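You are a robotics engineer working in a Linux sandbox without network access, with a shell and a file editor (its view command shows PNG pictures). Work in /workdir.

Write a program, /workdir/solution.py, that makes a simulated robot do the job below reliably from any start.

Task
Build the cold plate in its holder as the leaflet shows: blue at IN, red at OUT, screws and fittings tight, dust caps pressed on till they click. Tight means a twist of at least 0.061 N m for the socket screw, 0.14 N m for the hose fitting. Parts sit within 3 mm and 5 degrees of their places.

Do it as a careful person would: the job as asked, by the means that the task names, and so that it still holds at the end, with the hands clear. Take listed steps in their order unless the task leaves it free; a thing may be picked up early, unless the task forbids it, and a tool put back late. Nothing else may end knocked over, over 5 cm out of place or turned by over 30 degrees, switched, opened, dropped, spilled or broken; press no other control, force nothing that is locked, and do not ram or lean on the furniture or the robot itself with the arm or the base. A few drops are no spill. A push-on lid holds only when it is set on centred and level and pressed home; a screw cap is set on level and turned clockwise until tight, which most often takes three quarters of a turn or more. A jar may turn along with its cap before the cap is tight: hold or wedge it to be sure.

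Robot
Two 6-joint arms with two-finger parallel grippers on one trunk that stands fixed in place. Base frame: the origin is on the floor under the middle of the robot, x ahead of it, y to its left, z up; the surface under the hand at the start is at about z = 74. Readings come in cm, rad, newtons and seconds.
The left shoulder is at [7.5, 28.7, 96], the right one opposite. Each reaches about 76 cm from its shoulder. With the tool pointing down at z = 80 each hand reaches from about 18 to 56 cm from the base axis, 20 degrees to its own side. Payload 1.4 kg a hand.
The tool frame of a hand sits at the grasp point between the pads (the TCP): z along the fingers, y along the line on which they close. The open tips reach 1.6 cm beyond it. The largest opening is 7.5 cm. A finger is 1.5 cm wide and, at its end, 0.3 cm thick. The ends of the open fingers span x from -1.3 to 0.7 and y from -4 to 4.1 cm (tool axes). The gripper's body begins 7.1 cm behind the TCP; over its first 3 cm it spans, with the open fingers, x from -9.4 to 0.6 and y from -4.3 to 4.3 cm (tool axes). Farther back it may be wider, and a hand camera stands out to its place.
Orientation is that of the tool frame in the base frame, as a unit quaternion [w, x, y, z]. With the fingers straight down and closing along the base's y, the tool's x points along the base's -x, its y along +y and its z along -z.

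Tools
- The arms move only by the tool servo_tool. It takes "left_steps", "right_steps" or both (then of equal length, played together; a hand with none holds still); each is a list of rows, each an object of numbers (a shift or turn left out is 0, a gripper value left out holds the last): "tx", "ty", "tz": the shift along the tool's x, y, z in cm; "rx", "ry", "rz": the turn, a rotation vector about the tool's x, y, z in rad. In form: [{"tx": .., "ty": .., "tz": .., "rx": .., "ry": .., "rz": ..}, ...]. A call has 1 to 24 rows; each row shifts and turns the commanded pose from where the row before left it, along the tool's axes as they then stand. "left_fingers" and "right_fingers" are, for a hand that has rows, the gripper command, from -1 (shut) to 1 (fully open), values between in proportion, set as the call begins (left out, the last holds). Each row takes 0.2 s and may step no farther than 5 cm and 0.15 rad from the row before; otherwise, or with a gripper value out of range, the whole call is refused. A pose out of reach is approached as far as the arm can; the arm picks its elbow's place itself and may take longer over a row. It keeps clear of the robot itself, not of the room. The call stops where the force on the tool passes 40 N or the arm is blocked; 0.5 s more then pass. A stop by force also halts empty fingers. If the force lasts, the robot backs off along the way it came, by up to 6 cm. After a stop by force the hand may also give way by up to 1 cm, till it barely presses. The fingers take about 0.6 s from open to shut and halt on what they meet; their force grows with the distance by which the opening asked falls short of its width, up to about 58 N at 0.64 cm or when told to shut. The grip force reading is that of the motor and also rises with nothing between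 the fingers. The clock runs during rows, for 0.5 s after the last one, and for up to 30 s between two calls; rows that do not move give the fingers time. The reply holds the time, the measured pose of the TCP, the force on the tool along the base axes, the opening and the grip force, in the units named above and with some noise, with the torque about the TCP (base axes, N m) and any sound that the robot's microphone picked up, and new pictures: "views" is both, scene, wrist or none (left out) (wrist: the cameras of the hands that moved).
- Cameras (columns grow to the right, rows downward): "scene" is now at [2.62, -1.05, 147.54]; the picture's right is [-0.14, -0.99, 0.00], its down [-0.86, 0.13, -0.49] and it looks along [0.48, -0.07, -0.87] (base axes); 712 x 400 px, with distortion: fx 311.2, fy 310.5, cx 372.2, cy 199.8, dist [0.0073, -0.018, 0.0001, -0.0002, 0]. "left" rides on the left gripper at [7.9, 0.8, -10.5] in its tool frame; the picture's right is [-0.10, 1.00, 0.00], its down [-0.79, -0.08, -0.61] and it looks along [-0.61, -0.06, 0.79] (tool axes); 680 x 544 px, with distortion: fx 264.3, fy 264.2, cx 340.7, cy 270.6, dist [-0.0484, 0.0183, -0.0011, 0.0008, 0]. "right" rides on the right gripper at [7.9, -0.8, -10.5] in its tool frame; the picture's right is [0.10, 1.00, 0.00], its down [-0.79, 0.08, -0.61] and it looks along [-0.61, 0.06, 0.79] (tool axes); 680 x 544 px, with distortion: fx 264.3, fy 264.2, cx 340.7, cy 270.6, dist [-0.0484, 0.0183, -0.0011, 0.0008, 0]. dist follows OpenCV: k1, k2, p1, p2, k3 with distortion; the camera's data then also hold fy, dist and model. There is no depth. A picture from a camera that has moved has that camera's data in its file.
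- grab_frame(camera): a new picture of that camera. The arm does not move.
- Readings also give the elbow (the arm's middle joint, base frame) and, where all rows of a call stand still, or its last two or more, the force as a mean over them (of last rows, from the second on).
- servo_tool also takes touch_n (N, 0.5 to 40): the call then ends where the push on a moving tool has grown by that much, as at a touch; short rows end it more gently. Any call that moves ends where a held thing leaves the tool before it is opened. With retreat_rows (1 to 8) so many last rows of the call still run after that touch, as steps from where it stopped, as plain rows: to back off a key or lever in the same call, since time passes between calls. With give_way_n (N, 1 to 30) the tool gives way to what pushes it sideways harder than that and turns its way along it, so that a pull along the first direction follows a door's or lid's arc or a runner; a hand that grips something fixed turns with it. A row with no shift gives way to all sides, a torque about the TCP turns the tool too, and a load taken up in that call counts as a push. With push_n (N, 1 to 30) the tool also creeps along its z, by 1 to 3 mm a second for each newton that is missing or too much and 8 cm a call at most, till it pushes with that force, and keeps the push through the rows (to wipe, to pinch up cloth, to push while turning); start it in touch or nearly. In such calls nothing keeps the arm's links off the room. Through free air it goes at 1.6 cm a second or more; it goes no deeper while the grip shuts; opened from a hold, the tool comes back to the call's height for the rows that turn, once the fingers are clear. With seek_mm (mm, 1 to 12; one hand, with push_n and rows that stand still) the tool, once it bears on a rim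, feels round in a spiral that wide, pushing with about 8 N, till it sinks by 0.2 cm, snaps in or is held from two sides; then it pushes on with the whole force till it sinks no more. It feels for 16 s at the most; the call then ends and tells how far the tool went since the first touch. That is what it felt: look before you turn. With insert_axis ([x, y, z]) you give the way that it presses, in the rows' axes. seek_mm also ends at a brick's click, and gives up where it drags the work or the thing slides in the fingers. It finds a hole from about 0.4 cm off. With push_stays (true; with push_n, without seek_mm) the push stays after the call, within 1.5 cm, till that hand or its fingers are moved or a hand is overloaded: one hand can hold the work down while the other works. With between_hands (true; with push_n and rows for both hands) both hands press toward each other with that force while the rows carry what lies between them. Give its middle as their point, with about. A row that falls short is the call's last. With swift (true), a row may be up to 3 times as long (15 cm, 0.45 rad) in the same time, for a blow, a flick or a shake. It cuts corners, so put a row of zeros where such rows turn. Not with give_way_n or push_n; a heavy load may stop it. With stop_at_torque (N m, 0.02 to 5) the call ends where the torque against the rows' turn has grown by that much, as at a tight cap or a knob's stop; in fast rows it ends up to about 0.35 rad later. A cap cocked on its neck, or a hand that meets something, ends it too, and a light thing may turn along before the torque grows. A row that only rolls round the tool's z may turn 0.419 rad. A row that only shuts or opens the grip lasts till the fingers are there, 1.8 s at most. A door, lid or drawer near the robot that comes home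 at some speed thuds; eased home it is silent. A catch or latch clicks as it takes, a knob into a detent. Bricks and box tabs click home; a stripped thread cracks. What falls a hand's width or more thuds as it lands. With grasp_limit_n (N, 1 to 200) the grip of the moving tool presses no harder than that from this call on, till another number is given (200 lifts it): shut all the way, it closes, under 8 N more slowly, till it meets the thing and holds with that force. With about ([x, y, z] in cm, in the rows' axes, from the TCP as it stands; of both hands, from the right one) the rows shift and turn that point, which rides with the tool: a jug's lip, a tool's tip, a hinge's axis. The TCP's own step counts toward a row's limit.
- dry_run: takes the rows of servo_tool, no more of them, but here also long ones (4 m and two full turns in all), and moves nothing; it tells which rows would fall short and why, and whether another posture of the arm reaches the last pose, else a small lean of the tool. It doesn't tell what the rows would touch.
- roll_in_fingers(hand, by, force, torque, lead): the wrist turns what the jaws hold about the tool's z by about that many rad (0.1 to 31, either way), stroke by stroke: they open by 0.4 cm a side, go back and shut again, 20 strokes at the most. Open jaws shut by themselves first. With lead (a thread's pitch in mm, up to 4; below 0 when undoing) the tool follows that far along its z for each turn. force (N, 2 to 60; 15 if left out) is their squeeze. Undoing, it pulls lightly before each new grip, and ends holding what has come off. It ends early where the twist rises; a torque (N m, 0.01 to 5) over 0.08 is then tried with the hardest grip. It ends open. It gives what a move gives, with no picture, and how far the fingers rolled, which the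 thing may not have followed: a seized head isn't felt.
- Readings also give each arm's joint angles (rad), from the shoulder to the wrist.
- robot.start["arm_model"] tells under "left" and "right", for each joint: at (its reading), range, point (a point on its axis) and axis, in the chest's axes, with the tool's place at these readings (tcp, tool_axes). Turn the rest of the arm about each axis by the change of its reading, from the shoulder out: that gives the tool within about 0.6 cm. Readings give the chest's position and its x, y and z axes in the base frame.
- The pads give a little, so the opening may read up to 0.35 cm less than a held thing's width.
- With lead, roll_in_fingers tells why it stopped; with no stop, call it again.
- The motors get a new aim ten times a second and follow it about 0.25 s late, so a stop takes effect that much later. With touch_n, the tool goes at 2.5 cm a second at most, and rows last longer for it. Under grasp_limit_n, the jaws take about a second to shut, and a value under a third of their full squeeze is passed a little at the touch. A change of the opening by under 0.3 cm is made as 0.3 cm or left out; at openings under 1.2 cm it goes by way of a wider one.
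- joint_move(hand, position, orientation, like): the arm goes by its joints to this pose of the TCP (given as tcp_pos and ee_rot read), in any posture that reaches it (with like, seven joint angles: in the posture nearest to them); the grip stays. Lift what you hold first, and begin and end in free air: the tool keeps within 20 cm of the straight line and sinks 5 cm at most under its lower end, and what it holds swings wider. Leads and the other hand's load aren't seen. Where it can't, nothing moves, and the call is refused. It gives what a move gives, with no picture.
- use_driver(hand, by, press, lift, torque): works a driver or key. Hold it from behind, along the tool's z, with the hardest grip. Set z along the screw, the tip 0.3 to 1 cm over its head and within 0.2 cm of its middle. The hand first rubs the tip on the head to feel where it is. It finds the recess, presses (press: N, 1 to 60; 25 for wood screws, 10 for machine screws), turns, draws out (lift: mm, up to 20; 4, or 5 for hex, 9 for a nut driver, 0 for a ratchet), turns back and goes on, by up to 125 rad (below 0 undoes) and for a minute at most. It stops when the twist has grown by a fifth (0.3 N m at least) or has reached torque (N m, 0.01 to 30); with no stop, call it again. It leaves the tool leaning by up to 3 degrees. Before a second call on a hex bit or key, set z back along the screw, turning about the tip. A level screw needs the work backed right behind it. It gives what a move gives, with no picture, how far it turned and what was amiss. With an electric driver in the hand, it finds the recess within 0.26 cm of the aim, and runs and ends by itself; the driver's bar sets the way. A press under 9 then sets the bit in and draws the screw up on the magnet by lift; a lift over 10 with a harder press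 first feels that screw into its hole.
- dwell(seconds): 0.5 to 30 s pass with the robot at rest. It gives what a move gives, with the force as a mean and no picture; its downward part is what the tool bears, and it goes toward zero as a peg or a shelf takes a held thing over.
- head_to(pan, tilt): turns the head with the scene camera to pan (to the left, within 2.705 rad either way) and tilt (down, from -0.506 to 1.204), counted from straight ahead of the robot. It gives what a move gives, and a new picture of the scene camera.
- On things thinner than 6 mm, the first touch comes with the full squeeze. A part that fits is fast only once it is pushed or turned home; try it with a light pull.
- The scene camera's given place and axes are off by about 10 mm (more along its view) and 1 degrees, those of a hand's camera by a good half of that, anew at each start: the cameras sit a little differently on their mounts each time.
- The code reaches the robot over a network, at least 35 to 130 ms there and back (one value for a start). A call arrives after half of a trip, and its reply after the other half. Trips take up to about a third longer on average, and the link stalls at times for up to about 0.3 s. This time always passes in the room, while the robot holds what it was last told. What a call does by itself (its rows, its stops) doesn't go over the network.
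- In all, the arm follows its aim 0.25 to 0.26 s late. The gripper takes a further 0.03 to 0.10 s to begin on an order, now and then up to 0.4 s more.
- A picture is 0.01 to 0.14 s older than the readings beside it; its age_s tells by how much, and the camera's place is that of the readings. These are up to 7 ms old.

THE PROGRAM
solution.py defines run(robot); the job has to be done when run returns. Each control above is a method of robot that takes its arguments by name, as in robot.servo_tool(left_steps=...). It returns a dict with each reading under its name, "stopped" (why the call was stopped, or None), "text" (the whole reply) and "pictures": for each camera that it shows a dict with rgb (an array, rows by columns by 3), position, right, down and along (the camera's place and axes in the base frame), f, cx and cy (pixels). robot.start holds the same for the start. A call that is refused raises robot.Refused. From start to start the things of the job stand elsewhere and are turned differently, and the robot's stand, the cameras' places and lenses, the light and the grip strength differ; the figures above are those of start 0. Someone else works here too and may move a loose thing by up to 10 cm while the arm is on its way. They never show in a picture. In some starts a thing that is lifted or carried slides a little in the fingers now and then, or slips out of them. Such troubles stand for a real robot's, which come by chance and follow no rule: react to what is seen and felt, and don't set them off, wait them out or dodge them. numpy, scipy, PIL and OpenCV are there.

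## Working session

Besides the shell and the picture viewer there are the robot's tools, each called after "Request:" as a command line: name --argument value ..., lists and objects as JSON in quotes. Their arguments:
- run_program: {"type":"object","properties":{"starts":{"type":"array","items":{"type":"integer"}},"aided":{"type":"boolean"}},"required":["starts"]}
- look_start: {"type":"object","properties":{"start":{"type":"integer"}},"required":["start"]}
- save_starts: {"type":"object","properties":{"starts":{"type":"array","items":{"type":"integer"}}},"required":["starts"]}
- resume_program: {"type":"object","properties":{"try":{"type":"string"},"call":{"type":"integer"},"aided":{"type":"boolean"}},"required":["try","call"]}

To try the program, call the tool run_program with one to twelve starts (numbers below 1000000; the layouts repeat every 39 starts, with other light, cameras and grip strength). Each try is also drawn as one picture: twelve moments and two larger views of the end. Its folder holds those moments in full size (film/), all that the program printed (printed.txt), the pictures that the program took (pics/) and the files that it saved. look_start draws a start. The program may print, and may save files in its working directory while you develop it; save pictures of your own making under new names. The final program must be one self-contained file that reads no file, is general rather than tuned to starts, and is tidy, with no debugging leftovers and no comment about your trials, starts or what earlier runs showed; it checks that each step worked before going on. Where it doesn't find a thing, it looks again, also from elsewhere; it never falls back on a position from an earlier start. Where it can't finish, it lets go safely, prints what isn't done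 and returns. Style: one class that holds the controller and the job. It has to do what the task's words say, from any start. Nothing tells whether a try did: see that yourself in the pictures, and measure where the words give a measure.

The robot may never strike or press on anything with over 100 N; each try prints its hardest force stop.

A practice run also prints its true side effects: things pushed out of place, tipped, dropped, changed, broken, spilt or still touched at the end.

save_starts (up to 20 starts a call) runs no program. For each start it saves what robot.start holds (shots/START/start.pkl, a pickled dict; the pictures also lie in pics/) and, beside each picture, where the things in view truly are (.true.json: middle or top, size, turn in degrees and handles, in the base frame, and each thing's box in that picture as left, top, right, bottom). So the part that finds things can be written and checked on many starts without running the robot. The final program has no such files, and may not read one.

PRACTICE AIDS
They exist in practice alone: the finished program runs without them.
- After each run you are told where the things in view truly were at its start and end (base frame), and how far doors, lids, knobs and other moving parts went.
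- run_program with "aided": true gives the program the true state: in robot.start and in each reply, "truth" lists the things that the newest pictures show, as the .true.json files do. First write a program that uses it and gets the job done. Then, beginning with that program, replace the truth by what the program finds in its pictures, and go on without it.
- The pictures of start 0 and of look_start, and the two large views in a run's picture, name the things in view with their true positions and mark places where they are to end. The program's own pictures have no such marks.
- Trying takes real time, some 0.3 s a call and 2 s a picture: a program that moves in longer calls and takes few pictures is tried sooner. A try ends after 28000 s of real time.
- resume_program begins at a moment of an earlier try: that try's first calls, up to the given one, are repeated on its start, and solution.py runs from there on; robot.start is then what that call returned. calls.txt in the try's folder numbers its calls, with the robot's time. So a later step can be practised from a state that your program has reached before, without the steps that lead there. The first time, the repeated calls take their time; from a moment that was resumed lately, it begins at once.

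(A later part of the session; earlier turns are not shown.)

```bash
cd /workdir && wc -l src/*.py dev/*.py && cat src/00_head.py src/10_geometry.py
```

```text
   10 src/00_head.py
  207 src/10_geometry.py
  193 src/20_vision.py
  173 src/30_parts.py
  207 src/40_motion.py
  189 src/50_sight.py
  159 src/60_handling.py
   12 dev/build.py
   78 dev/dev.py
   20 dev/e1.py
   17 dev/e10.py
   16 dev/e11.py
   22 dev/e2.py
   26 dev/e3.py
   16 dev/e4.py
   22 dev/e5.py
   12 dev/e6.py
   22 dev/e7.py
   21 dev/e8.py
    9 dev/e9.py
   20 dev/ed.py
   19 dev/kfit.py
   40 dev/kfit2.py
   41 dev/kfit3.py
   21 dev/kin.py
   33 dev/lib0.py
   38 dev/lib1.py
   16 dev/mont.py
   12 dev/o2.py
   62 dev/off.py
   13 dev/tab.py
 1746 total
"""Builds the cold plate in its holder with two soft arms and their hand cameras."""

import itertools
import math
from types import SimpleNamespace

import cv2
import numpy as np
from scipy.spatial.transform import Rotation

# ----------------------------------------------------------------------------------------------
# Poses (4 x 4, cm) and the arms' kinematics
# ----------------------------------------------------------------------------------------------

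HANDS = ("left", "right")
SIDE = {"left": 1.0, "right": -1.0}
OTHER = {"left": "right", "right": "left"}
EX, EY, EZ = np.eye(3)
DOWN = np.diag([-1.0, 1.0, -1.0])
UPPER_ARM, FOREARM, FOREARM_BEND = 26.4, math.hypot(24.5, 6.0), math.atan2(6.0, 24.5)
WRIST_TO_TCP = np.array([4.4, 0.0, 16.63])
JOINT_LOW = np.array([-1.6, -0.9, 0.42, -1.40, 0.18, -1.92])
JOINT_HIGH = np.array([1.6, 1.9, 2.85, 1.40, 2.96, 1.92])
CAMERA = np.array([7.9, 0.0, -10.5])
TABLE = 74.0


def unit(v):
    v = np.asarray(v, float)
    return v / np.maximum(np.linalg.norm(v, axis=-1, keepdims=True), 1e-12)


def norm(v):
    return np.linalg.norm(v, axis=-1)


def rot(vector):
    return cv2.Rodrigues(np.asarray(vector, float))[0]


def rotvec(matrix):
    return Rotation.from_matrix(matrix).as_rotvec()


def pose(position=(0.0, 0.0, 0.0), rotation=np.eye(3)):
    T = np.eye(4)
    T[:3, :3], T[:3, 3] = rotation, position
    return T


def inverse(T):
    return pose(-T[:3, :3].T @ T[:3, 3], T[:3, :3].T)


def apply(T, points):
    return np.asarray(points, float) @ T[:3, :3].T + T[:3, 3]


def shifted(T, shift):
    return pose(T[:3, 3] + shift, T[:3, :3])


def nudged(T, step):
    """T shifted by step[:3] and turned about its own origin by step[3:], both in outer axes."""
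    return pose(T[:3, 3] + step[:3], rot(step[3:]) @ T[:3, :3])


def offset(A, B):
    """The step that nudges pose A into pose B."""
    return np.r_[B[:3, 3] - A[:3, 3], rotvec(B[:3, :3] @ A[:3, :3].T)]


def turned_about(T, point, vector):
    R = rot(vector)
    return pose(point + R @ (T[:3, 3] - point), R @ T[:3, :3])


def flat(x, y, z, yaw):
    return pose((x, y, z), rot(EZ * yaw))


def yaw_of(v):
    return math.atan2(v[1], v[0])


def wrap(angle, period=2 * math.pi):
    return (angle + period / 2) % period - period / 2


def attitude(heading, lean):
    """Tool axes with the fingers leaning out of the vertical toward the heading, jaws level."""
    return rot(EZ * heading) @ DOWN @ rot(-EY * lean)


def lever(arm):
    """Carries a step of a pose over to a point that lies by arm from the pose's origin."""
    M = np.eye(6)
    M[:3, 3:] = ((0, arm[2], -arm[1]), (-arm[2], 0, arm[0]), (arm[1], -arm[0], 0))
    return M


def arm_chain(hand, q):
    """Points on the six joint axes, the axes, the tool pose and the links' turns at joint angles q."""
    s = SIDE[hand]
    links = ((6, 30 * s, 96), (2, 0, 0), (0, 0, UPPER_ARM), (24.5, 0, 6), (0, 0, -7.4), (0, 0, 0))
    turns = q - np.array([0, 0, 1, 1, 1, 0]) * math.pi / 2
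    p, R, points, axes, frames = np.zeros(3), np.eye(3), [], [], []
    for link, axis, turn in zip(links, (-s * EZ, EY, EY, EY, s * EX, s * EZ), turns):
        p = p + R @ link
        points.append(p)
        axes.append(R @ axis)
        frames.append(R)
        R = R @ rot(axis * turn)
    R = R @ DOWN
    return np.array(points), np.array(axes), pose(p + R @ WRIST_TO_TCP, R), frames


def forward(hand, q):
    return arm_chain(hand, q)[2]


def jacobian(hand, q):
    points, axes, T, _ = arm_chain(hand, q)
    return np.vstack([np.cross(axes, T[:3, 3] - points).T, axes.T])


def joints_for(hand, T):
    """Joint angles for one tool pose or many; out of reach, the elbow's angle falls below its range."""
    s, R = SIDE[hand], T[..., :3, :3]
    x, y, z = np.moveaxis(T[..., :3, 3] - R @ WRIST_TO_TCP - (6, 30 * s, 96), -1, 0)
    swing = np.arctan2(y, x)
    cos, sin = np.cos(swing)[..., None], np.sin(swing)[..., None]
    ahead, aside = cos * R[..., 0, :] + sin * R[..., 1, :], cos * R[..., 1, :] - sin * R[..., 0, :]
    pitch = np.arctan2(-ahead[..., 2], -R[..., 2, 2])
    r, z = np.hypot(x, y) - 2 + 7.4 * np.sin(pitch), z + 7.4 * np.cos(pitch)
    c = (r * r + z * z - UPPER_ARM ** 2 - FOREARM ** 2) / (2 * UPPER_ARM * FOREARM)
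    bend = np.arccos(np.clip(c, -1, 1)) - np.maximum(c - 1, 0)
    shoulder = np.arctan2(r, z) - np.arctan2(FOREARM * np.sin(bend), UPPER_ARM + FOREARM * np.cos(bend))
    elbow = bend + FOREARM_BEND
    return np.stack([-s * swing, shoulder, elbow, pitch + math.pi - shoulder - elbow,
                     np.arccos(np.clip(-s * aside[..., 2], -1, 1)), s * np.arctan2(-aside[..., 0], aside[..., 1])], -1)


def joint_room(q):
    """How far the joint nearest to an end of its working range is from that end (rad)."""
    return np.minimum(q - JOINT_LOW, JOINT_HIGH - q).min(-1)


# What sets the true tool apart from the one that is read: the joints' zeros, the place and tilt of
# each link, the wrist's flex, and last the camera's seat on its mount.
ERROR_SPREAD = np.r_[[0.01] * 3, [0.04] * 3, 2.5, 2.5, 0.5, [0.012] * 3, ([0.08] * 3 + [0.0014] * 3) * 5,
                     [0.005] * 3, [0.7] * 3, [0.008] * 3]
ERROR_MEAN = np.r_[np.zeros(42), -0.002, -0.006, 0, np.zeros(6)]


def true_tool(hand, q, errors):
    """The true tool pose at the joint readings q, and its steps per change of each error."""
    points, axes, T, frames = arm_chain(hand, q + errors[:6])
    levers = [lever(T[:3, 3] - p) for p in points]
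    J = np.array([M[:, 3:] @ axis for M, axis in zip(levers, axes)]).T
    load = 0.06 * np.cross(points - apply(T, (-4.2, 0, -9)), axes)[:, 2]
    links = [np.hstack([M[:, :3] @ R, M[:, 3:] @ R]) for M, R in zip(levers, frames)]
    slopes = np.hstack([J, *links, (J * load)[:, 3:], np.zeros((6, 6))])
    return nudged(T, slopes[:, 6:] @ errors[6:]), slopes


def camera_mount(hand, errors):
    """The pose of a hand's camera in its tool frame."""
    tilted = np.array([[0, -0.791, -0.612], [1, 0, 0], [0, -0.612, 0.791]])
    drawn = pose(CAMERA + EY * 0.8 * SIDE[hand], rot(EZ * 0.098 * SIDE[hand]) @ rot(rotvec(tilted)))
    return nudged(drawn, errors[-6:])


ROBOT_BOXES = [(pose((0, 0, 70)), (15.2, 40, 20.5)), (pose((0, 0, 120)), (6, 8, 40)),
               (pose((6, 30, 100)), (8, 7, 10)), (pose((6, -30, 100)), (8, 7, 10))]
TIP_BALLS, FINGER_BALLS = 12, 22


def hand_balls(hand, opening):
    """Balls (x, y, z, radius) in the tool frame that outline the gripper; the fingers come first."""
    finger = ((0.57, 0.0, 1.55, 0), (0.57, 0.28, 1.55, 0), (-0.6, 0.0, 1.55, 0), (-0.6, 0.28, 1.55, 0),
              (0.32, 0.25, 0.5, 0.25), (-1.55, 0.25, 0, 0.25), (0.2, 0.4, -0.6, 0.37), (0.1, 0.5, -1.7, 0.47),
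              (-0.2, 0.85, -3.2, 0.77), (-0.5, 1.2, -4.7, 1.07), (-2.85, 0.4, -1.6, 0.35), (-4.4, 0.6, -3.4, 0.45),
              (-6.6, 0.7, -5.1, 0.8), (-8.6, 0.8, -5.8, 0.9))
    balls = [(x, s * (opening / 2 + y), z, r) for x, y, z, r in finger for s in (1, -1)]
    balls += [(x, y, -8.6, 1.7) for x in (-7.9, -4.4, -0.9) for y in (-3.2, 0, 3.2)]
    balls += [(-4.4, 0, z, 3.6) for z in (-12, -16.6)]
    balls += [(x, y + 0.8 * SIDE[hand], z, 0.6) for y in (-1.7, 0, 1.7)
              for x, z in ((9.3, -10.7), (9.3, -12.8), (6.8, -11.6), (3.5, -11.5))]
    return np.array(balls)


def arm_balls(hand, q):
    """Balls in the base frame that outline the wrist's motors and the forearm."""
    points, axes, _, _ = arm_chain(hand, q)
    outward = SIDE[hand] * axes[4]
    centres = [points[4] + 3.5 * outward, points[4] + 7.5 * outward, points[3] + 4 * outward]
    centres += [points[3] + k * (points[2] - points[3]) for k in (0, 0.25, 0.5)]
    return np.c_[centres, np.full(len(centres), 4.0)]


def box_gaps(balls, frames, halves):
    """The gap between each box (its pose and half sizes) and each ball."""
    beyond = np.abs((balls[None, :, :3] - frames[:, None, :3, 3]) @ frames[:, :3, :3]) - halves[:, None]
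    return norm(np.maximum(beyond, 0)) + np.minimum(beyond.max(2), 0) - balls[:, 3]


def obstructed(eye, points, boxes):
    """Tells for each point if a box stands between it and the eye."""
    frames, halves = np.array([b[0] for b in boxes]), np.array([b[1] for b in boxes])[:, None] - 0.03
    start = (eye - frames[:, None, :3, 3]) @ frames[:, :3, :3]
    way = (points - eye) @ frames[:, :3, :3] + 1e-9
    a, b = (-halves - start) / way, (halves - start) / way
    enter, leave = np.minimum(a, b).max(2), np.maximum(a, b).min(2)
    return np.any((enter < leave) & (leave > 0) & (enter < 0.98), 0)
```

```bash
cd /workdir && cat src/20_vision.py src/30_parts.py
```

```text
# ----------------------------------------------------------------------------------------------
# Cameras, and fitting the edges of a known shape to pictures
# ----------------------------------------------------------------------------------------------

# Colour directions in which the inside of an edge differs from its outside; ANY takes any change.
ANY = (0.0, 0.0, 0.0)
DARK = (-0.58, -0.58, -0.58)
YELLOW = (0.7, 0.7, -1.0)
RED = (1.0, -1.0, 0.0)
BLUE = (-1.0, 0.0, 1.0)
GREEN = (-1.0, 1.0, 0.0)
COPPER = (1.0, -0.7, -0.3)
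BORDER = 80


def make_view(picture, T=None):
    """A picture made ready for measuring, taken from pose T or else from where its data say."""
    if T is None:
        T = pose(picture["position"], rot(rotvec(np.array([picture[k] for k in ("right", "down", "along")]).T)))
    image = np.asarray(picture["rgb"], np.float32) / 200
    smooth = cv2.GaussianBlur(image, (0, 0), 0.8)
    slopes = [np.pad(cv2.Sobel(smooth, -1, dx, 1 - dx, scale=0.35), ((BORDER,) * 2, (BORDER,) * 2, (0, 0)))
              for dx in (1, 0)]
    hidden = np.pad(np.zeros(np.subtract(image.shape[:2], 8), np.uint8), 4, constant_values=255)
    return SimpleNamespace(T=T, image=image, slopes=slopes, hidden=hidden, f=np.array([picture["f"], picture["fy"]]),
                           c=np.array([picture["cx"], picture["cy"]]), dist=np.array(picture["dist"], float))


def project(view, points):
    X = (np.asarray(points, float) - view.T[:3, 3]) @ view.T[:3, :3]
    depth = np.maximum(X[..., 2], 1e-3)
    x, y = X[..., 0] / depth, X[..., 1] / depth
    k1, k2, p1, p2, _ = view.dist
    r = np.minimum(x * x + y * y, 3.2)
    gain = 1 + r * (k1 + r * k2)
    u = x * gain + 2 * p1 * x * y + p2 * (r + 2 * x * x)
    v = y * gain + 2 * p2 * x * y + p1 * (r + 2 * y * y)
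    return np.where((r < 3.2)[..., None], np.stack([u, v], -1) * view.f + view.c, -999.0)


def rays(view, pixels):
    K = np.array([[view.f[0], 0, view.c[0]], [0, view.f[1], view.c[1]], [0, 0, 1]])
    xy = cv2.undistortPoints(np.asarray(pixels, float).reshape(-1, 1, 2), K, view.dist)[:, 0]
    return unit(np.c_[xy, np.ones(len(xy))] @ view.T[:3, :3].T)


def sample(image, pixels, outside=0):
    pixels = np.asarray(pixels, np.float32)
    grid = pixels if pixels.ndim == 3 else pixels[None]
    values = cv2.remap(image, grid[..., 0], grid[..., 1], cv2.INTER_LINEAR, borderValue=(outside,) * 3)
    return values if pixels.ndim == 3 else values[0]


def edge(points, tangents, outward, tint):
    """Edge samples, one a row: place, direction, a vector toward the outside, colour direction."""
    return np.hstack(np.broadcast_arrays(points, tangents, outward, np.asarray(tint, float)))


def line_edge(a, b, outward, tint, spacing=0.2, trim=0.12):
    a, b = np.asarray(a, float), np.asarray(b, float)
    length = norm(b - a)
    count = max(1, round((length - 2 * trim) / spacing))
    along = trim + (np.arange(count) + 0.5) / count * (length - 2 * trim)
    return edge(a + along[:, None] * unit(b - a), unit(b - a), outward, tint)


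def ring_edge(centre, radius, tint, count=16):
    angles = (np.arange(count) + 0.5) * 2 * math.pi / count
    out = np.c_[np.cos(angles), np.sin(angles), np.zeros(count)]
    return edge(np.asarray(centre, float) + radius * out, np.cross(EZ, out), out, tint)


def sides(half):
    """The four sides of a rectangle: outward direction and both ends."""
    for n, t, a, b in ((EX, EY, *half), (-EX, EY, *half), (EY, EX, *half[::-1]), (-EY, EX, *half[::-1])):
        yield n, n * a - t * b, n * a + t * b


def patch_edge(centre, half, tint, spacing=0.2):
    return np.vstack([line_edge(a + centre, b + centre, n, tint, spacing) for n, a, b in sides(half)])


def edges_in_picture(view, T, edges):
    """Each edge sample's place, pixel, directions along and outward, and outward pixels per cm of shift."""
    R = T[:3, :3]
    points = apply(T, edges[:, :3])
    across = unit(np.cross(points - view.T[:3, 3], edges[:, 3:6] @ R.T))
    across *= np.sign(np.sum(across * (edges[:, 6:9] @ R.T), 1))[:, None]
    pixels = project(view, points)
    along = unit(project(view, points + 0.01 * edges[:, 3:6] @ R.T) - pixels)
    normal = along[:, ::-1] * (1, -1)
    gain = np.sum(normal * (project(view, points + 0.01 * across) - pixels), 1, keepdims=True) / 0.01
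    return points, pixels, along, normal * np.sign(gain), across * np.abs(gain)


def measure_edges(view, T, edges, reach):
    """Looks across each projected edge sample for the picture's edge.

    Gives the samples' pixel shifts per step of the pose, the shifts found, and the edges' contrast.
    """
    points, pixels, along, normal, slope = edges_in_picture(view, T, edges)
    seen = sample(view.hidden, pixels, 255) == 0
    if not seen.any():
        return np.zeros((0, 6)), np.zeros(0), np.zeros(0), seen
    rows = np.hstack([slope, np.cross(points - T[:3, 3], slope)])[seen]
    steps = np.arange(-2 * reach - 3, 2 * reach + 4) / 2
    strip = pixels[seen, None] + normal[seen, None] * steps[:, None]
    profile = sum(sample(view.image, strip + k * along[seen, None]) for k in (-1, 0, 1)) / 3
    change = profile[:, :-4] - profile[:, 4:]
    tint = edges[seen, None, 9:]
    contrast = np.where(np.any(tint, 2), np.sum(change * tint, 2), norm(change))
    before, here, after = contrast[:, :-2], contrast[:, 1:-1], contrast[:, 2:]
    steps = steps[3:-3]
    peaks = np.where((here >= before) & (here > after), np.maximum(here, 0), 0)
    best = (np.arange(len(rows)), np.argmax(peaks * np.exp(-(steps / reach) ** 2), 1))
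    curve = np.minimum(before[best] - 2 * here[best] + after[best], -1e-6)
    shift = steps[best[1]] + np.clip(0.25 * (before[best] - after[best]) / curve, -0.25, 0.25)
    return rows, shift, peaks[best], seen


def fit_pose(views, T, outline, spread, reaches=(6, 3, 2), basis=np.eye(6)):
    """Refines pose T of a shape against the views.

    outline(eye) gives the shape's edges as seen from a point in its own frame. The pose may change
    along the columns of basis, by about spread each.
    """
    start, belief = T, np.diag(1 / np.square(spread))
    reduce = np.linalg.pinv(basis)
    for reach in reaches:
        found = [measure_edges(v, T, outline(apply(inverse(T), v.T[:3, 3])), reach) for v in views]
        rows, shift, contrast = (np.concatenate([f[k] for f in found]) for k in range(3))
        rows, trust = rows @ basis, np.clip(contrast / 0.1 - 0.15, 0, 1)
        moved, step = reduce @ offset(start, T), np.zeros(basis.shape[1])
        for scale in np.geomspace(reach, max(0.5, reach / 6), 5):
            weight = trust / (1 + ((shift - rows @ step) / scale) ** 2) ** 2 / max(3 * scale, 2) ** 2
            info = rows.T @ (rows * weight[:, None])
            step = np.linalg.solve(info + belief, rows.T @ (weight * shift) - belief @ moved)
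        T = nudged(T, basis @ step)
    match = trust * np.exp(-0.5 * ((shift - rows @ step) / 0.8) ** 2)
    return SimpleNamespace(T=T, info=info, count=len(match), score=float(match.sum() / max(len(match), 1)))


def sweep(view, guesses, outline, radius):
    """Slides the outline of each guessed pose over the picture, by up to radius cm; best matches first."""
    eye, matches = view.T[:3, 3], []
    for T in guesses:
        depth = (T[:3, 3] - eye) @ view.T[:3, 2]
        edges = outline(apply(inverse(T), eye))
        edges = edges[::len(edges) // 120 + 1]
        _, pixels, _, normal, _ = edges_in_picture(view, T, edges)
        seen = sample(view.hidden, pixels, 255) == 0
        if depth < 3 or seen.sum() < 6:
            continue
        reach = min(int(radius * view.f[0] / depth) + 1, BORDER)
        total = np.zeros((2 * reach + 1, 2 * reach + 1), np.float32)
        for (u, v), n, tint in zip(np.rint(pixels[seen]).astype(int) + BORDER, normal[seen].tolist(), edges[seen, 9:]):
            window = np.s_[v - reach:v + reach + 1, u - reach:u + reach + 1]
            change = view.slopes[0][window] * -n[0] - view.slopes[1][window] * n[1]
            contrast = np.maximum(change @ tint.astype(np.float32), 0) if tint.any() else norm(change)
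            total += contrast / (contrast + 0.15)
        _, best, _, (u, v) = cv2.minMaxLoc(total)
        shift = view.T[:3, :2] @ ((u - reach, v - reach) / view.f) * depth
        matches.append((best / (seen.sum() + 8), shifted(T, shift)))
    return [T for _, T in sorted(matches, key=lambda match: -match[0])]


def on_level(eye, point, height):
    """Where the line from the eye through the point is at that height."""
    return eye + (point - eye) * ((height - eye[2]) / (point[..., 2:] - eye[2]))


def turned_outline(profile, eye, spacing=0.1):
    """Visible edges of a body of revolution about z; a profile row is z0, r0, z1, r1, colour direction."""
    bearing, distance = yaw_of(eye), max(math.hypot(eye[0], eye[1]), 1e-6)
    edges = []
    for k, (z0, r0, z1, r1, tint) in enumerate(profile):
        grazing = (r0 + (r1 - r0) * (eye[2] - z0) / (z1 - z0)) / distance
        for sign in (1, -1) if abs(grazing) < 0.95 else ():
            out = rot(EZ * (bearing + sign * math.acos(grazing)))[:, 0]
            edges.append(line_edge(r0 * out + z0 * EZ, r1 * out + z1 * EZ, out, tint, spacing, 0.04))
        for z, r, end in ((z0, r0, -1), (z1, r1, 1)):
            if 0 <= k + end < len(profile) and profile[k + end][2 - end] > r - 0.1:
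                continue
            rim = ring_edge(z * EZ, r, tint, 24)
            wall_shows = rim[:, 6:8] @ eye[:2] / distance > grazing
            edges.append(rim[wall_shows != (end * (eye[2] - z) > 0)])
    edges = np.vstack(edges)
    path = edges[:, None, :3] + unit(eye - edges[:, None, :3]) * np.arange(0.1, 3, 0.1)[:, None]
    heights = np.ravel([(row[0] + 0.01, row[2] - 0.01) for row in profile])
    radii = np.interp(path[..., 2], heights, np.ravel([(row[1], row[3]) for row in profile]), 0, 0)
    return edges[np.all(norm(path[..., :2]) > radii - 0.02, 1)]


# ----------------------------------------------------------------------------------------------
# The things on the bench. Each has its origin in the middle of its underside and z up when fitted.
# ----------------------------------------------------------------------------------------------

PLATE = (5.6, 2.8)
HOLDER_HEIGHT, BASE_HEIGHT, GASKET_HEIGHT, MANIFOLD_HEIGHT, FIN_HEIGHT = 0.8, 0.75, 0.2, 1.6, 1.25
POCKET_DEPTH, PIN_HEIGHT = 0.25, 1.0
SCREW_HOLES = [(x, y) for x, y in ((4.8, 2.0), (-4.8, -2.0), (4.8, -2.0), (-4.8, 2.0))]
PORTS = {"blue": -2.4, "red": 2.4}
TINTS = {"blue": BLUE, "red": RED}


def finger_outline(opening):
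    lines = (((0.57, 0.285, 1.4), (0.57, 0.726, -1.1), EY), ((0.57, 0.861, -1.5), (0.57, 2.197, -4.7), EY),
             ((-0.585, 0.008, 1.4), (-1.77, 0.012, 0.1), -EY), ((-1.77, 0.012, 0.1), (-3.12, 0.1, -1.4), -EY),
             ((-3.12, 0.1, -1.4), (-4.73, 0.218, -3.1), -EY), ((0.5, 0.05, 1.55), (0.5, 0.25, 1.55), EZ))
    return np.vstack([line_edge((a + EY * opening / 2) * mirror, (b + EY * opening / 2) * mirror, out * mirror, DARK, 0.08, 0)
                      for a, b, out in lines for mirror in ((1, 1, 1), (1, -1, 1))])


def gripper_hulls(opening):
    """Convex pieces of the gripper, as corner points in the tool frame."""
    cuts = ((1.55, -0.6, 0, 0.28), (0.1, -1.8, 0, 0.52), (-1.4, -3.15, 0.1, 0.85), (-3.1, -4.8, 0.2, 1.55),
            (-5, -9.4, 0.2, 2.4), (-7.1, -9.4, 0, 3))
    hulls = [[(x, s * (opening / 2 + y), z) for z, back, inner, outer in pair for x in (back, 0.57) for y in (inner, outer)]
             for pair in itertools.pairwise(cuts) for s in (1, -1)]
    return hulls + [list(itertools.product((-9.4, 0.6), (-5, 5), (-6.3, -10)))]


def holder_outline(eye):
    top = HOLDER_HEIGHT
    edges = [patch_edge((0, 0, top - 0.14), (5.23, 8.22), YELLOW), patch_edge((-4.31, 2.4, top), (0.615, 1.4), BLUE),
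             patch_edge((-4.31, -2.4, top), (0.615, 1.4), RED)]
    return np.vstack(edges + [ring_edge((x, y, top + 0.18), 0.125, DARK, 8) for x in (4.5, -4.5) for y in (7.5, -7.5)])


def hole_edges(height, radius, tint):
    return [ring_edge((x, y, height), radius, tint, 12) for x, y in SCREW_HOLES]


def base_outline(eye):
    edges = [patch_edge(BASE_HEIGHT * EZ, PLATE, ANY)] + hole_edges(BASE_HEIGHT, 0.21, DARK)
    for x, (n, a, b) in itertools.product((2.1, -2.1), sides((1.62, 1.32))):
        centre = np.array([x, 0, BASE_HEIGHT])
        if unit(eye - centre) @ n < -0.4:
            edges.append(line_edge(a + centre, b + centre, n, DARK))
    return np.vstack(edges)


def fin_outline(eye):
    edges = [patch_edge(FIN_HEIGHT * EZ, (1.6, 1.3), ANY, 0.12)]
    for n, a, b in sides((1.6, 1.3)):
        if (eye - a) @ n > 0:
            edges.append(line_edge(a + 0.03 * EZ, b + 0.03 * EZ, n, ANY))
            for corner, out in ((a, a - b), (b, b - a)):
                if (eye - corner) @ out < 0:
                    edges.append(line_edge(corner, corner + FIN_HEIGHT * EZ, unit(corner), ANY))
    return np.vstack(edges)


def gasket_outline(eye):
    """Where an outer wall of the gasket shows, the green ends at that wall's foot."""
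    hollow = np.negative(GREEN)
    outer = patch_edge(GASKET_HEIGHT * EZ, PLATE, GREEN)
    outer[np.sum((eye - outer[:, :3]) * outer[:, 6:9], 1) > 0, 2] = 0.03
    holes = hole_edges(GASKET_HEIGHT, 0.26, hollow) + [ring_edge((x, 0, GASKET_HEIGHT), 0.21, hollow, 12) for x in (4.9, -4.9)]
    return np.vstack(holes + [outer, patch_edge(GASKET_HEIGHT * EZ, (3.95, 1.46), hollow)])


def manifold_outline(eye):
    top = MANIFOLD_HEIGHT
    edges = hole_edges(top, 0.25, DARK) + [ring_edge((x, 0, top), 0.19, DARK, 12) for x in (4.9, -4.9)]
    edges += [line_edge(a + top * EZ, b + top * EZ, n, ANY if (eye - a) @ n > 0 else DARK) for n, a, b in sides(PLATE)]
    for colour, x in PORTS.items():
        edges += [ring_edge((x, 0, top + 0.02), 1.52, TINTS[colour], 24), ring_edge((x, 0, top), 0.65, DARK),
                  ring_edge((x, 0, top + 0.02), 1.11, np.negative(TINTS[colour]), 24)]
    return np.vstack(edges)


def block(half, height, centre=(0, 0), foot=0.0):
    return pose((*centre, (foot + height) / 2)), (*half, (height - foot) / 2)


def flat_shape(outline, half, height, *extras, **handling):
    return SimpleNamespace(outline=outline, half=half, height=height, profile=None,
                           boxes=[block(half, height), *extras], **handling)


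def turned_shape(*profile, **handling):
    return SimpleNamespace(outline=lambda eye: turned_outline(profile, eye), height=profile[-1][2], profile=profile,
                           half=(max(row[1] for row in profile),) * 2,
                           boxes=[block((0.9 * max(r0, r1),) * 2, z1, foot=z0) for z0, r0, z1, r1, _ in profile], **handling)


# Handling: the squeeze (N); how high the fingertips are on the standing part; where they take the
# lying part along its axis; its tilt and its middle's height at rest on its side.
SHAPES = {
    "holder": flat_shape(holder_outline, (5.2, 8.2), HOLDER_HEIGHT,
                         *(block((0.55, 0.6), HOLDER_HEIGHT + 0.55, (x, y)) for x in (2.65, -2.65) for y in (5.4, -5.4))),
    "base": flat_shape(base_outline, PLATE, BASE_HEIGHT,
                       *(block((0.2, 0.2), BASE_HEIGHT + PIN_HEIGHT, (x, 0)) for x in (4.9, -4.9)), squeeze=50, tips=0.08),
    "fin": flat_shape(fin_outline, (1.6, 1.3), FIN_HEIGHT, squeeze=12, tips=0.42),
    "gasket": flat_shape(gasket_outline, PLATE, GASKET_HEIGHT, squeeze=6, tips=-0.3),
    "manifold": flat_shape(manifold_outline, PLATE, MANIFOLD_HEIGHT, squeeze=40, tips=0.3),
    "screw": turned_shape((0, 0.17, 0.1, 0.25, ANY), (0.1, 0.25, 2.2, 0.25, ANY), (2.2, 0.425, 2.7, 0.425, ANY),
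                          squeeze=30, tips=1.95, waist=2.45, rest=1.49, side_height=0.35),
    **{f"{colour} fitting": turned_shape((0, 0.62, 0.45, 0.62, ANY), (0.45, 1.09, 1.5, 1.09, tint), (1.5, 0.45, 3.2, 0.45, ANY),
                                         squeeze=30, tips=0.6, waist=1.3, rest=math.pi / 2, side_height=1.09)
       for colour, tint in TINTS.items()},
    **{f"{colour} cap": turned_shape((0, 0.7, 1.85, 0.7, tint), (1.85, 0.7, 2.0, 0.55, tint),
                                     squeeze=15, tips=0.8, waist=1.4, rest=math.pi / 2, side_height=0.7)
       for colour, tint in TINTS.items()},
}


def make_thing(kind, T, boxes=None):
    """A thing on the bench; the mark makes each one equal to itself alone."""
    shape = SHAPES.get(kind)
    return SimpleNamespace(mark=object(), kind=kind, T=T, shape=shape, boxes=boxes or shape.boxes, fitted=False)


def middle(thing):
    return apply(thing.T, EZ * thing.shape.height / 2)


def standing(thing):
    return thing.T[2, 2] > 0.9


def lying(centre, heading, tilt, height):
    """The pose of a turned part round that centre, its top tipped by tilt toward the heading."""
    return pose(centre, rot(EZ * heading) @ rot(EY * tilt)) @ pose(-EZ * height / 2)


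def grip_pose(point, tip_height, heading, lean):
    """The tool pose with the pinch over the point and the fingers' lowest corner at that height."""
    R = attitude(heading, lean)
    pinch = R @ (np.clip(0.6 * lean, -0.45, 0.35), 0, 1.25)
    drop = 1.55 * math.cos(lean) + 0.58 * abs(math.sin(lean))
    return pose((point[0] - pinch[0], point[1] - pinch[1], tip_height + drop), R)


def grip_ways(thing):
    """The ways to take a thing as it lies: pinch point, fingertip height, heading and width."""
    T, shape = thing.T, thing.shape
    if not shape.profile:
        turns = range(4) if shape.half[0] < 3 else (0, 2)
        return [(T[:3, 3], T[2, 3] + shape.tips, yaw_of(T[:3, 0]) + k * math.pi / 2, 2 * shape.half[1 - k % 2]) for k in turns]
    if standing(thing):
        point = apply(T, EZ * shape.tips)
        return [(point, point[2], heading, 2 * shape.half[0]) for heading in np.arange(-2.4, 2.5, 0.3)]
    holds = ((apply(T, EZ * shape.waist), 2 * shape.half[0]), (middle(thing), shape.height)) * 2
    return [(point, max(point[2] - 0.6, TABLE + 0.03), yaw_of(T[:3, 2]) + k * math.pi / 2, width)
            for k, (point, width) in enumerate(holds)]


def resting_poses(thing):
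    """The poses in which a thing stays put on the table, at the base frame's origin."""
    shape = thing.shape
    if not shape.profile:
        return [pose(TABLE * EZ)]
    on_side = lying((TABLE + shape.side_height) * EZ, 0, shape.rest, shape.height)
    return [on_side] if thing.kind == "screw" or not standing(thing) else [pose(TABLE * EZ), on_side]


def squared_up(thing, grasp):
    """The pose that a thing takes in the tool frame as the jaws close on it from that one."""
    across = grasp[1, :3] * (1, 1, 0)
    across = grasp[:3, :3] @ unit(across if thing.shape.profile else np.round(across))
    grasp = turned_about(grasp, 1.2 * EZ, np.cross(across, EY))
    return shifted(grasp, -EY * grasp[1, 3])
```

```bash
cd /workdir && cat src/40_motion.py
```

```text
# ----------------------------------------------------------------------------------------------
# The controller and the job
# ----------------------------------------------------------------------------------------------

STIFFNESS = np.array([8000.0, 8000.0, 8000.0, 4000.0, 1000.0, 1000.0])
FRICTION_BAND = np.array([0.0075, 0.014, 0.009, 0.008, 0.007, 0.006])
SWING_PLAY = 0.0025


class Assembler:
    """Moves the arms, finds the parts and builds the cold plate."""

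    def __init__(self, robot):
        self.robot = robot
        self.now = dict(robot.start)
        self.things = []
        self.holder = None
        self.arms = {hand: SimpleNamespace(
            aim=self.motors(hand), swing=self.motors(hand)[0], way=np.ones(6), sag=np.zeros(6), band=FRICTION_BAND.copy(),
            errors=ERROR_MEAN.copy(), sightings=[], drift=np.eye(4), held=None, grasp=None) for hand in HANDS}

    # ---- readings ----------------------------------------------------------------------------

    def call(self, control, **arguments):
        reply = getattr(self.robot, control)(**arguments)
        self.now.update(reply)
        return reply

    def motors(self, hand):
        """The motors' angles, made to agree with the tool position, which is read more finely."""
        T = pose(self.now[hand + "_tcp_pos"], Rotation.from_quat(np.roll(self.now[hand + "_ee_rot"], -1)).as_matrix())
        q = np.delete(self.now[hand + "_joint angles"], 2)
        J = jacobian(hand, q) * np.array([[100], [100], [100], [1000], [1000], [1000]])
        miss = offset(forward(hand, q), T) * (100, 100, 100, 1000, 1000, 1000)
        return q + np.linalg.solve(J.T @ J + 1e6 * np.eye(6), J.T @ miss)

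    def joints(self, hand):
        """The joint angles; the first joint follows its motor only once its play is taken up."""
        arm, q = self.arms[hand], self.motors(hand)
        q[0] = arm.swing = np.clip(arm.swing, q[0] - SWING_PLAY, q[0] + SWING_PLAY)
        return q

    def tool(self, hand, q=None):
        arm = self.arms[hand]
        return arm.drift @ true_tool(hand, self.joints(hand) if q is None else q, arm.errors)[0]

    def opening(self, hand):
        return self.now[hand + "_grip_width"]

    def solve(self, hand, T):
        """The joint readings at which the true tool stands at T."""
        arm = self.arms[hand]
        T = inverse(arm.drift) @ T
        q = joints_for(hand, T) - arm.errors[:6]
        for _ in range(2):
            slopes = true_tool(hand, np.clip(q, JOINT_LOW, JOINT_HIGH), arm.errors)[1]
            q = joints_for(hand, nudged(T, -slopes[:, 6:] @ arm.errors[6:])) - arm.errors[:6]
        return q

    # ---- motion ------------------------------------------------------------------------------

    def drive(self, hand, aims, pace=3.0, **options):
        """Sends the commanded joint angles through the aims, by pace cm a row at most."""
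        arm, path = self.arms[hand], [self.arms[hand].aim]
        for aim in aims:
            probes = [forward(hand, q) for q in np.linspace(path[-1], aim, 7)]
            steps = 6 * np.array([offset(A, B) for A, B in itertools.pairwise(probes)])
            count = int(max(norm(steps[:, :3]).max() / pace, norm(steps[:, 3:]).max() / 0.135)) + 1
            path += list(np.linspace(path[-1], aim, count + 1)[1:])
        for first in range(0, len(path) - 1, 24):
            part = path[first:first + 25]
            steps = [inverse(forward(hand, a)) @ forward(hand, b) for a, b in itertools.pairwise(part)]
            rows = [dict(zip(("tx", "ty", "tz", "rx", "ry", "rz"), offset(np.eye(4), D).tolist())) for D in steps]
            reply = self.call("servo_tool", **{hand + "_steps": rows}, **options)
            arm.aim = part[-1]
            if reply["stopped"]:
                arm.aim = self.joints(hand)
                break
        return reply

    def move(self, hand, path, pace=3.0, push=None, **options):
        """Takes the joints along a path, leading each by the lag that its friction is known to cause.

        With push (N) the tool is in touch with something, and the soft joints are wound up to press down so hard.
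        """
        arm, aims = self.arms[hand], []
        last, aim, moved = self.joints(hand), arm.aim, np.zeros(6, bool)
        for q in path:
            turning = (q - last) * arm.way < -0.0008
            moving = turning | ((q - last) * arm.way > 0.0003) | (push is not None)
            arm.swing = last[0] if turning[0] else arm.swing
            arm.way = np.where(turning, -arm.way, arm.way)
            aim = np.where(moving, q + arm.sag + arm.band * arm.way, aim)
            last, moved = np.where(moving, q, last), moved | moving
            aims.append(aim - (push or 0) * jacobian(hand, q)[2] / STIFFNESS)
        reply = self.drive(hand, aims, pace, **options)
        if push is None and not reply["stopped"]:
            short = np.clip(last - self.joints(hand), -0.03, 0.03) * moved
            arm.sag += 0.5 * short
            arm.band = np.clip(arm.band + 0.1 * short * arm.way, 0.6 * FRICTION_BAND, 1.3 * FRICTION_BAND)
        return reply

    def slide(self, hand, T, pace=1.5, **options):
        """Moves the tool to T in a straight line."""
        start = self.tool(hand)
        step = offset(start, T)
        count = int(max(norm(step[:3]) / (0.8 * pace), norm(step[3:]) / 0.11)) + 1
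        path = [self.solve(hand, nudged(start, step * k / count)) for k in range(1, count + 1)]
        return self.move(hand, path, max(pace, 3.0), **options)

    def settle(self, hand, T, within=0.06, point=(0.0, 0.0, 0.0), span=3.0):
        """Comes down to T in short strokes, all alike, until a point of the tool lands within so many cm of its place.

        A turn about the vertical counts with the lever span.
        """
        path = [self.solve(hand, shifted(T, height * EZ)) for height in (0.6, 0.3, 0)]
        way = np.where(np.abs(path[2] - path[0]) > 0.0006, np.sign(path[2] - path[0]), 1)
        for attempt in range(10):
            self.move(hand, [path[0] - 0.005 * way] + path)
            miss = offset(self.tool(hand) @ pose(point), T @ pose(point))
            if norm(miss * (1, 1, 0.3, 1, 1, span)) < within * (1 + 0.1 * attempt):
                return True
        return False

    def sink(self, hand, depth):
        """Goes on straight down from where the tool has come to rest, leaving the friction of its joints as it is."""
        arm, T = self.arms[hand], self.tool(hand)
        lead = arm.aim - self.solve(hand, T)
        self.drive(hand, [self.solve(hand, shifted(T, -d * EZ)) + lead for d in np.linspace(0, depth, int(depth / 0.2) + 2)[1:]])

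    def set_fingers(self, hand, opening, force=200):
        """Opens the fingers so wide, or shuts them with a limited force, and gives the opening reached."""
        order = {hand + "_fingers": float(np.clip(opening / 3.75 - 1, -1, 1)), "grasp_limit_n": force}
        for _ in range(4):
            before = self.opening(hand)
            self.drive(hand, [self.arms[hand].aim] * 2, **order)
            if min(abs(self.opening(hand) - before), abs(self.opening(hand) - opening) - 0.15) < 0.04:
                break
        return self.opening(hand)

    # ---- keeping clear -----------------------------------------------------------------------

    def balls(self, hand, q, T, opening):
        arm = self.arms[hand]
        local = hand_balls(hand, opening)
        return np.vstack([np.c_[apply(T, local[:, :3]), local[:, 3]],
                          arm_balls(hand, q + arm.errors[:6]) + np.r_[arm.errors[6:9], 0]])

    def surroundings(self, hand, spare=(), without=None, alone=False):
        """What a hand has to keep off. Its fingers may come near the things to spare; alone, the other arm is away."""
        gone = [arm.held for arm in self.arms.values()] + [without]
        boxes = [(thing.T @ frame, half, thing in spare) for thing in self.things if thing not in gone
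                 for frame, half in thing.boxes]
        boxes += [(shifted(frame, self.arms[hand].errors[6:9]), half, False) for frame, half in ROBOT_BOXES]
        frames, halves, spared = map(np.array, zip(*boxes))
        other = OTHER[hand]
        balls = self.balls(other, self.joints(other), self.tool(other), self.opening(other))
        return SimpleNamespace(frames=frames, halves=halves, spared=spared, balls=balls[:0] if alone else balls)

    def clearance(self, hand, T, opening, around, q=None):
        """The least gap (cm) round the hand with the tool at T; below zero where the arm cannot stand so."""
        q = self.solve(hand, T) if q is None else q
        if joint_room(q) < 0:
            return joint_room(q) - 10
        balls = self.balls(hand, q, T, opening)
        gaps = box_gaps(balls, around.frames, around.halves)
        gaps[around.spared, :FINGER_BALLS] = np.inf
        between = norm(balls[:, None, :3] - around.balls[:, :3]) - balls[:, 3:] - around.balls[:, 3]
        return min(gaps.min(), between.min(initial=99) - 1, (balls[TIP_BALLS:, 2] - balls[TIP_BALLS:, 3]).min() - TABLE)

    def passable(self, hand, path, margin, around):
        """Tells if the joint path keeps the margin, or near its ends as much as they have themselves."""
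        stops = np.vstack([np.linspace(a, b, int(np.abs(b - a).max() / 0.06) + 2) for a, b in itertools.pairwise(path)])
        gaps = np.array([self.clearance(hand, self.tool(hand, q), self.opening(hand), around, np.clip(q, JOINT_LOW, JOINT_HIGH))
                         for q in stops])
        return gaps.min() >= min(margin, gaps[0] - 0.1, gaps[-1] - 0.1)

    def raised(self, hand, T, height):
        """Joints for a pose over T at that height, drawn toward the shoulder where the reach is short."""
        inward = unit((6 - T[0, 3], 30 * SIDE[hand] - T[1, 3], 0))
        lift = max(height - T[2, 3], 0)
        options = [self.solve(hand, shifted(T, lift * (EZ + k * inward))) for k in (0, 0.25, -0.25, 0.5)]
        return np.clip(max(options, key=lambda q: min(joint_room(q), 0)), JOINT_LOW, JOINT_HIGH)

    def travel(self, hand, T, spare=(), **options):
        """Takes the tool to T over the top of everything."""
        self.arms[hand].drift = np.eye(4)
        start, here, goal = self.joints(hand), self.tool(hand), self.solve(hand, T)
        floor = TABLE + (9 if self.arms[hand].held else 0)
        for margin, height in itertools.product((2.0, 0.8), (floor, TABLE + 12, TABLE + 18, TABLE + 24, TABLE + 30)):
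            path = [self.raised(hand, here, height), self.raised(hand, T, height), goal]
            if joint_room(goal) > -0.08 and self.passable(hand, [start] + path, margin, self.surroundings(hand, spare)):
                path = [q for q, end in zip(path, (here, T)) if end[2, 3] < height] + [goal]
                if not self.move(hand, path, 3.0 if self.arms[hand].held else 4.0, **options)["stopped"]:
                    return
                break
        raise RuntimeError(f"the {hand} arm has no free way to {T[:3, 3].round(1)}")

    def park(self, hand):
        s = SIDE[hand]
        T = pose((22, 45 * s, 102), attitude(0.7 * s, 0.35))
        if norm(offset(self.tool(hand), T)) > 4:
            self.travel(hand, T)

    def bearing(self, hand, point):
        return math.atan2(point[1] - 30 * SIDE[hand], point[0] - 6)
```

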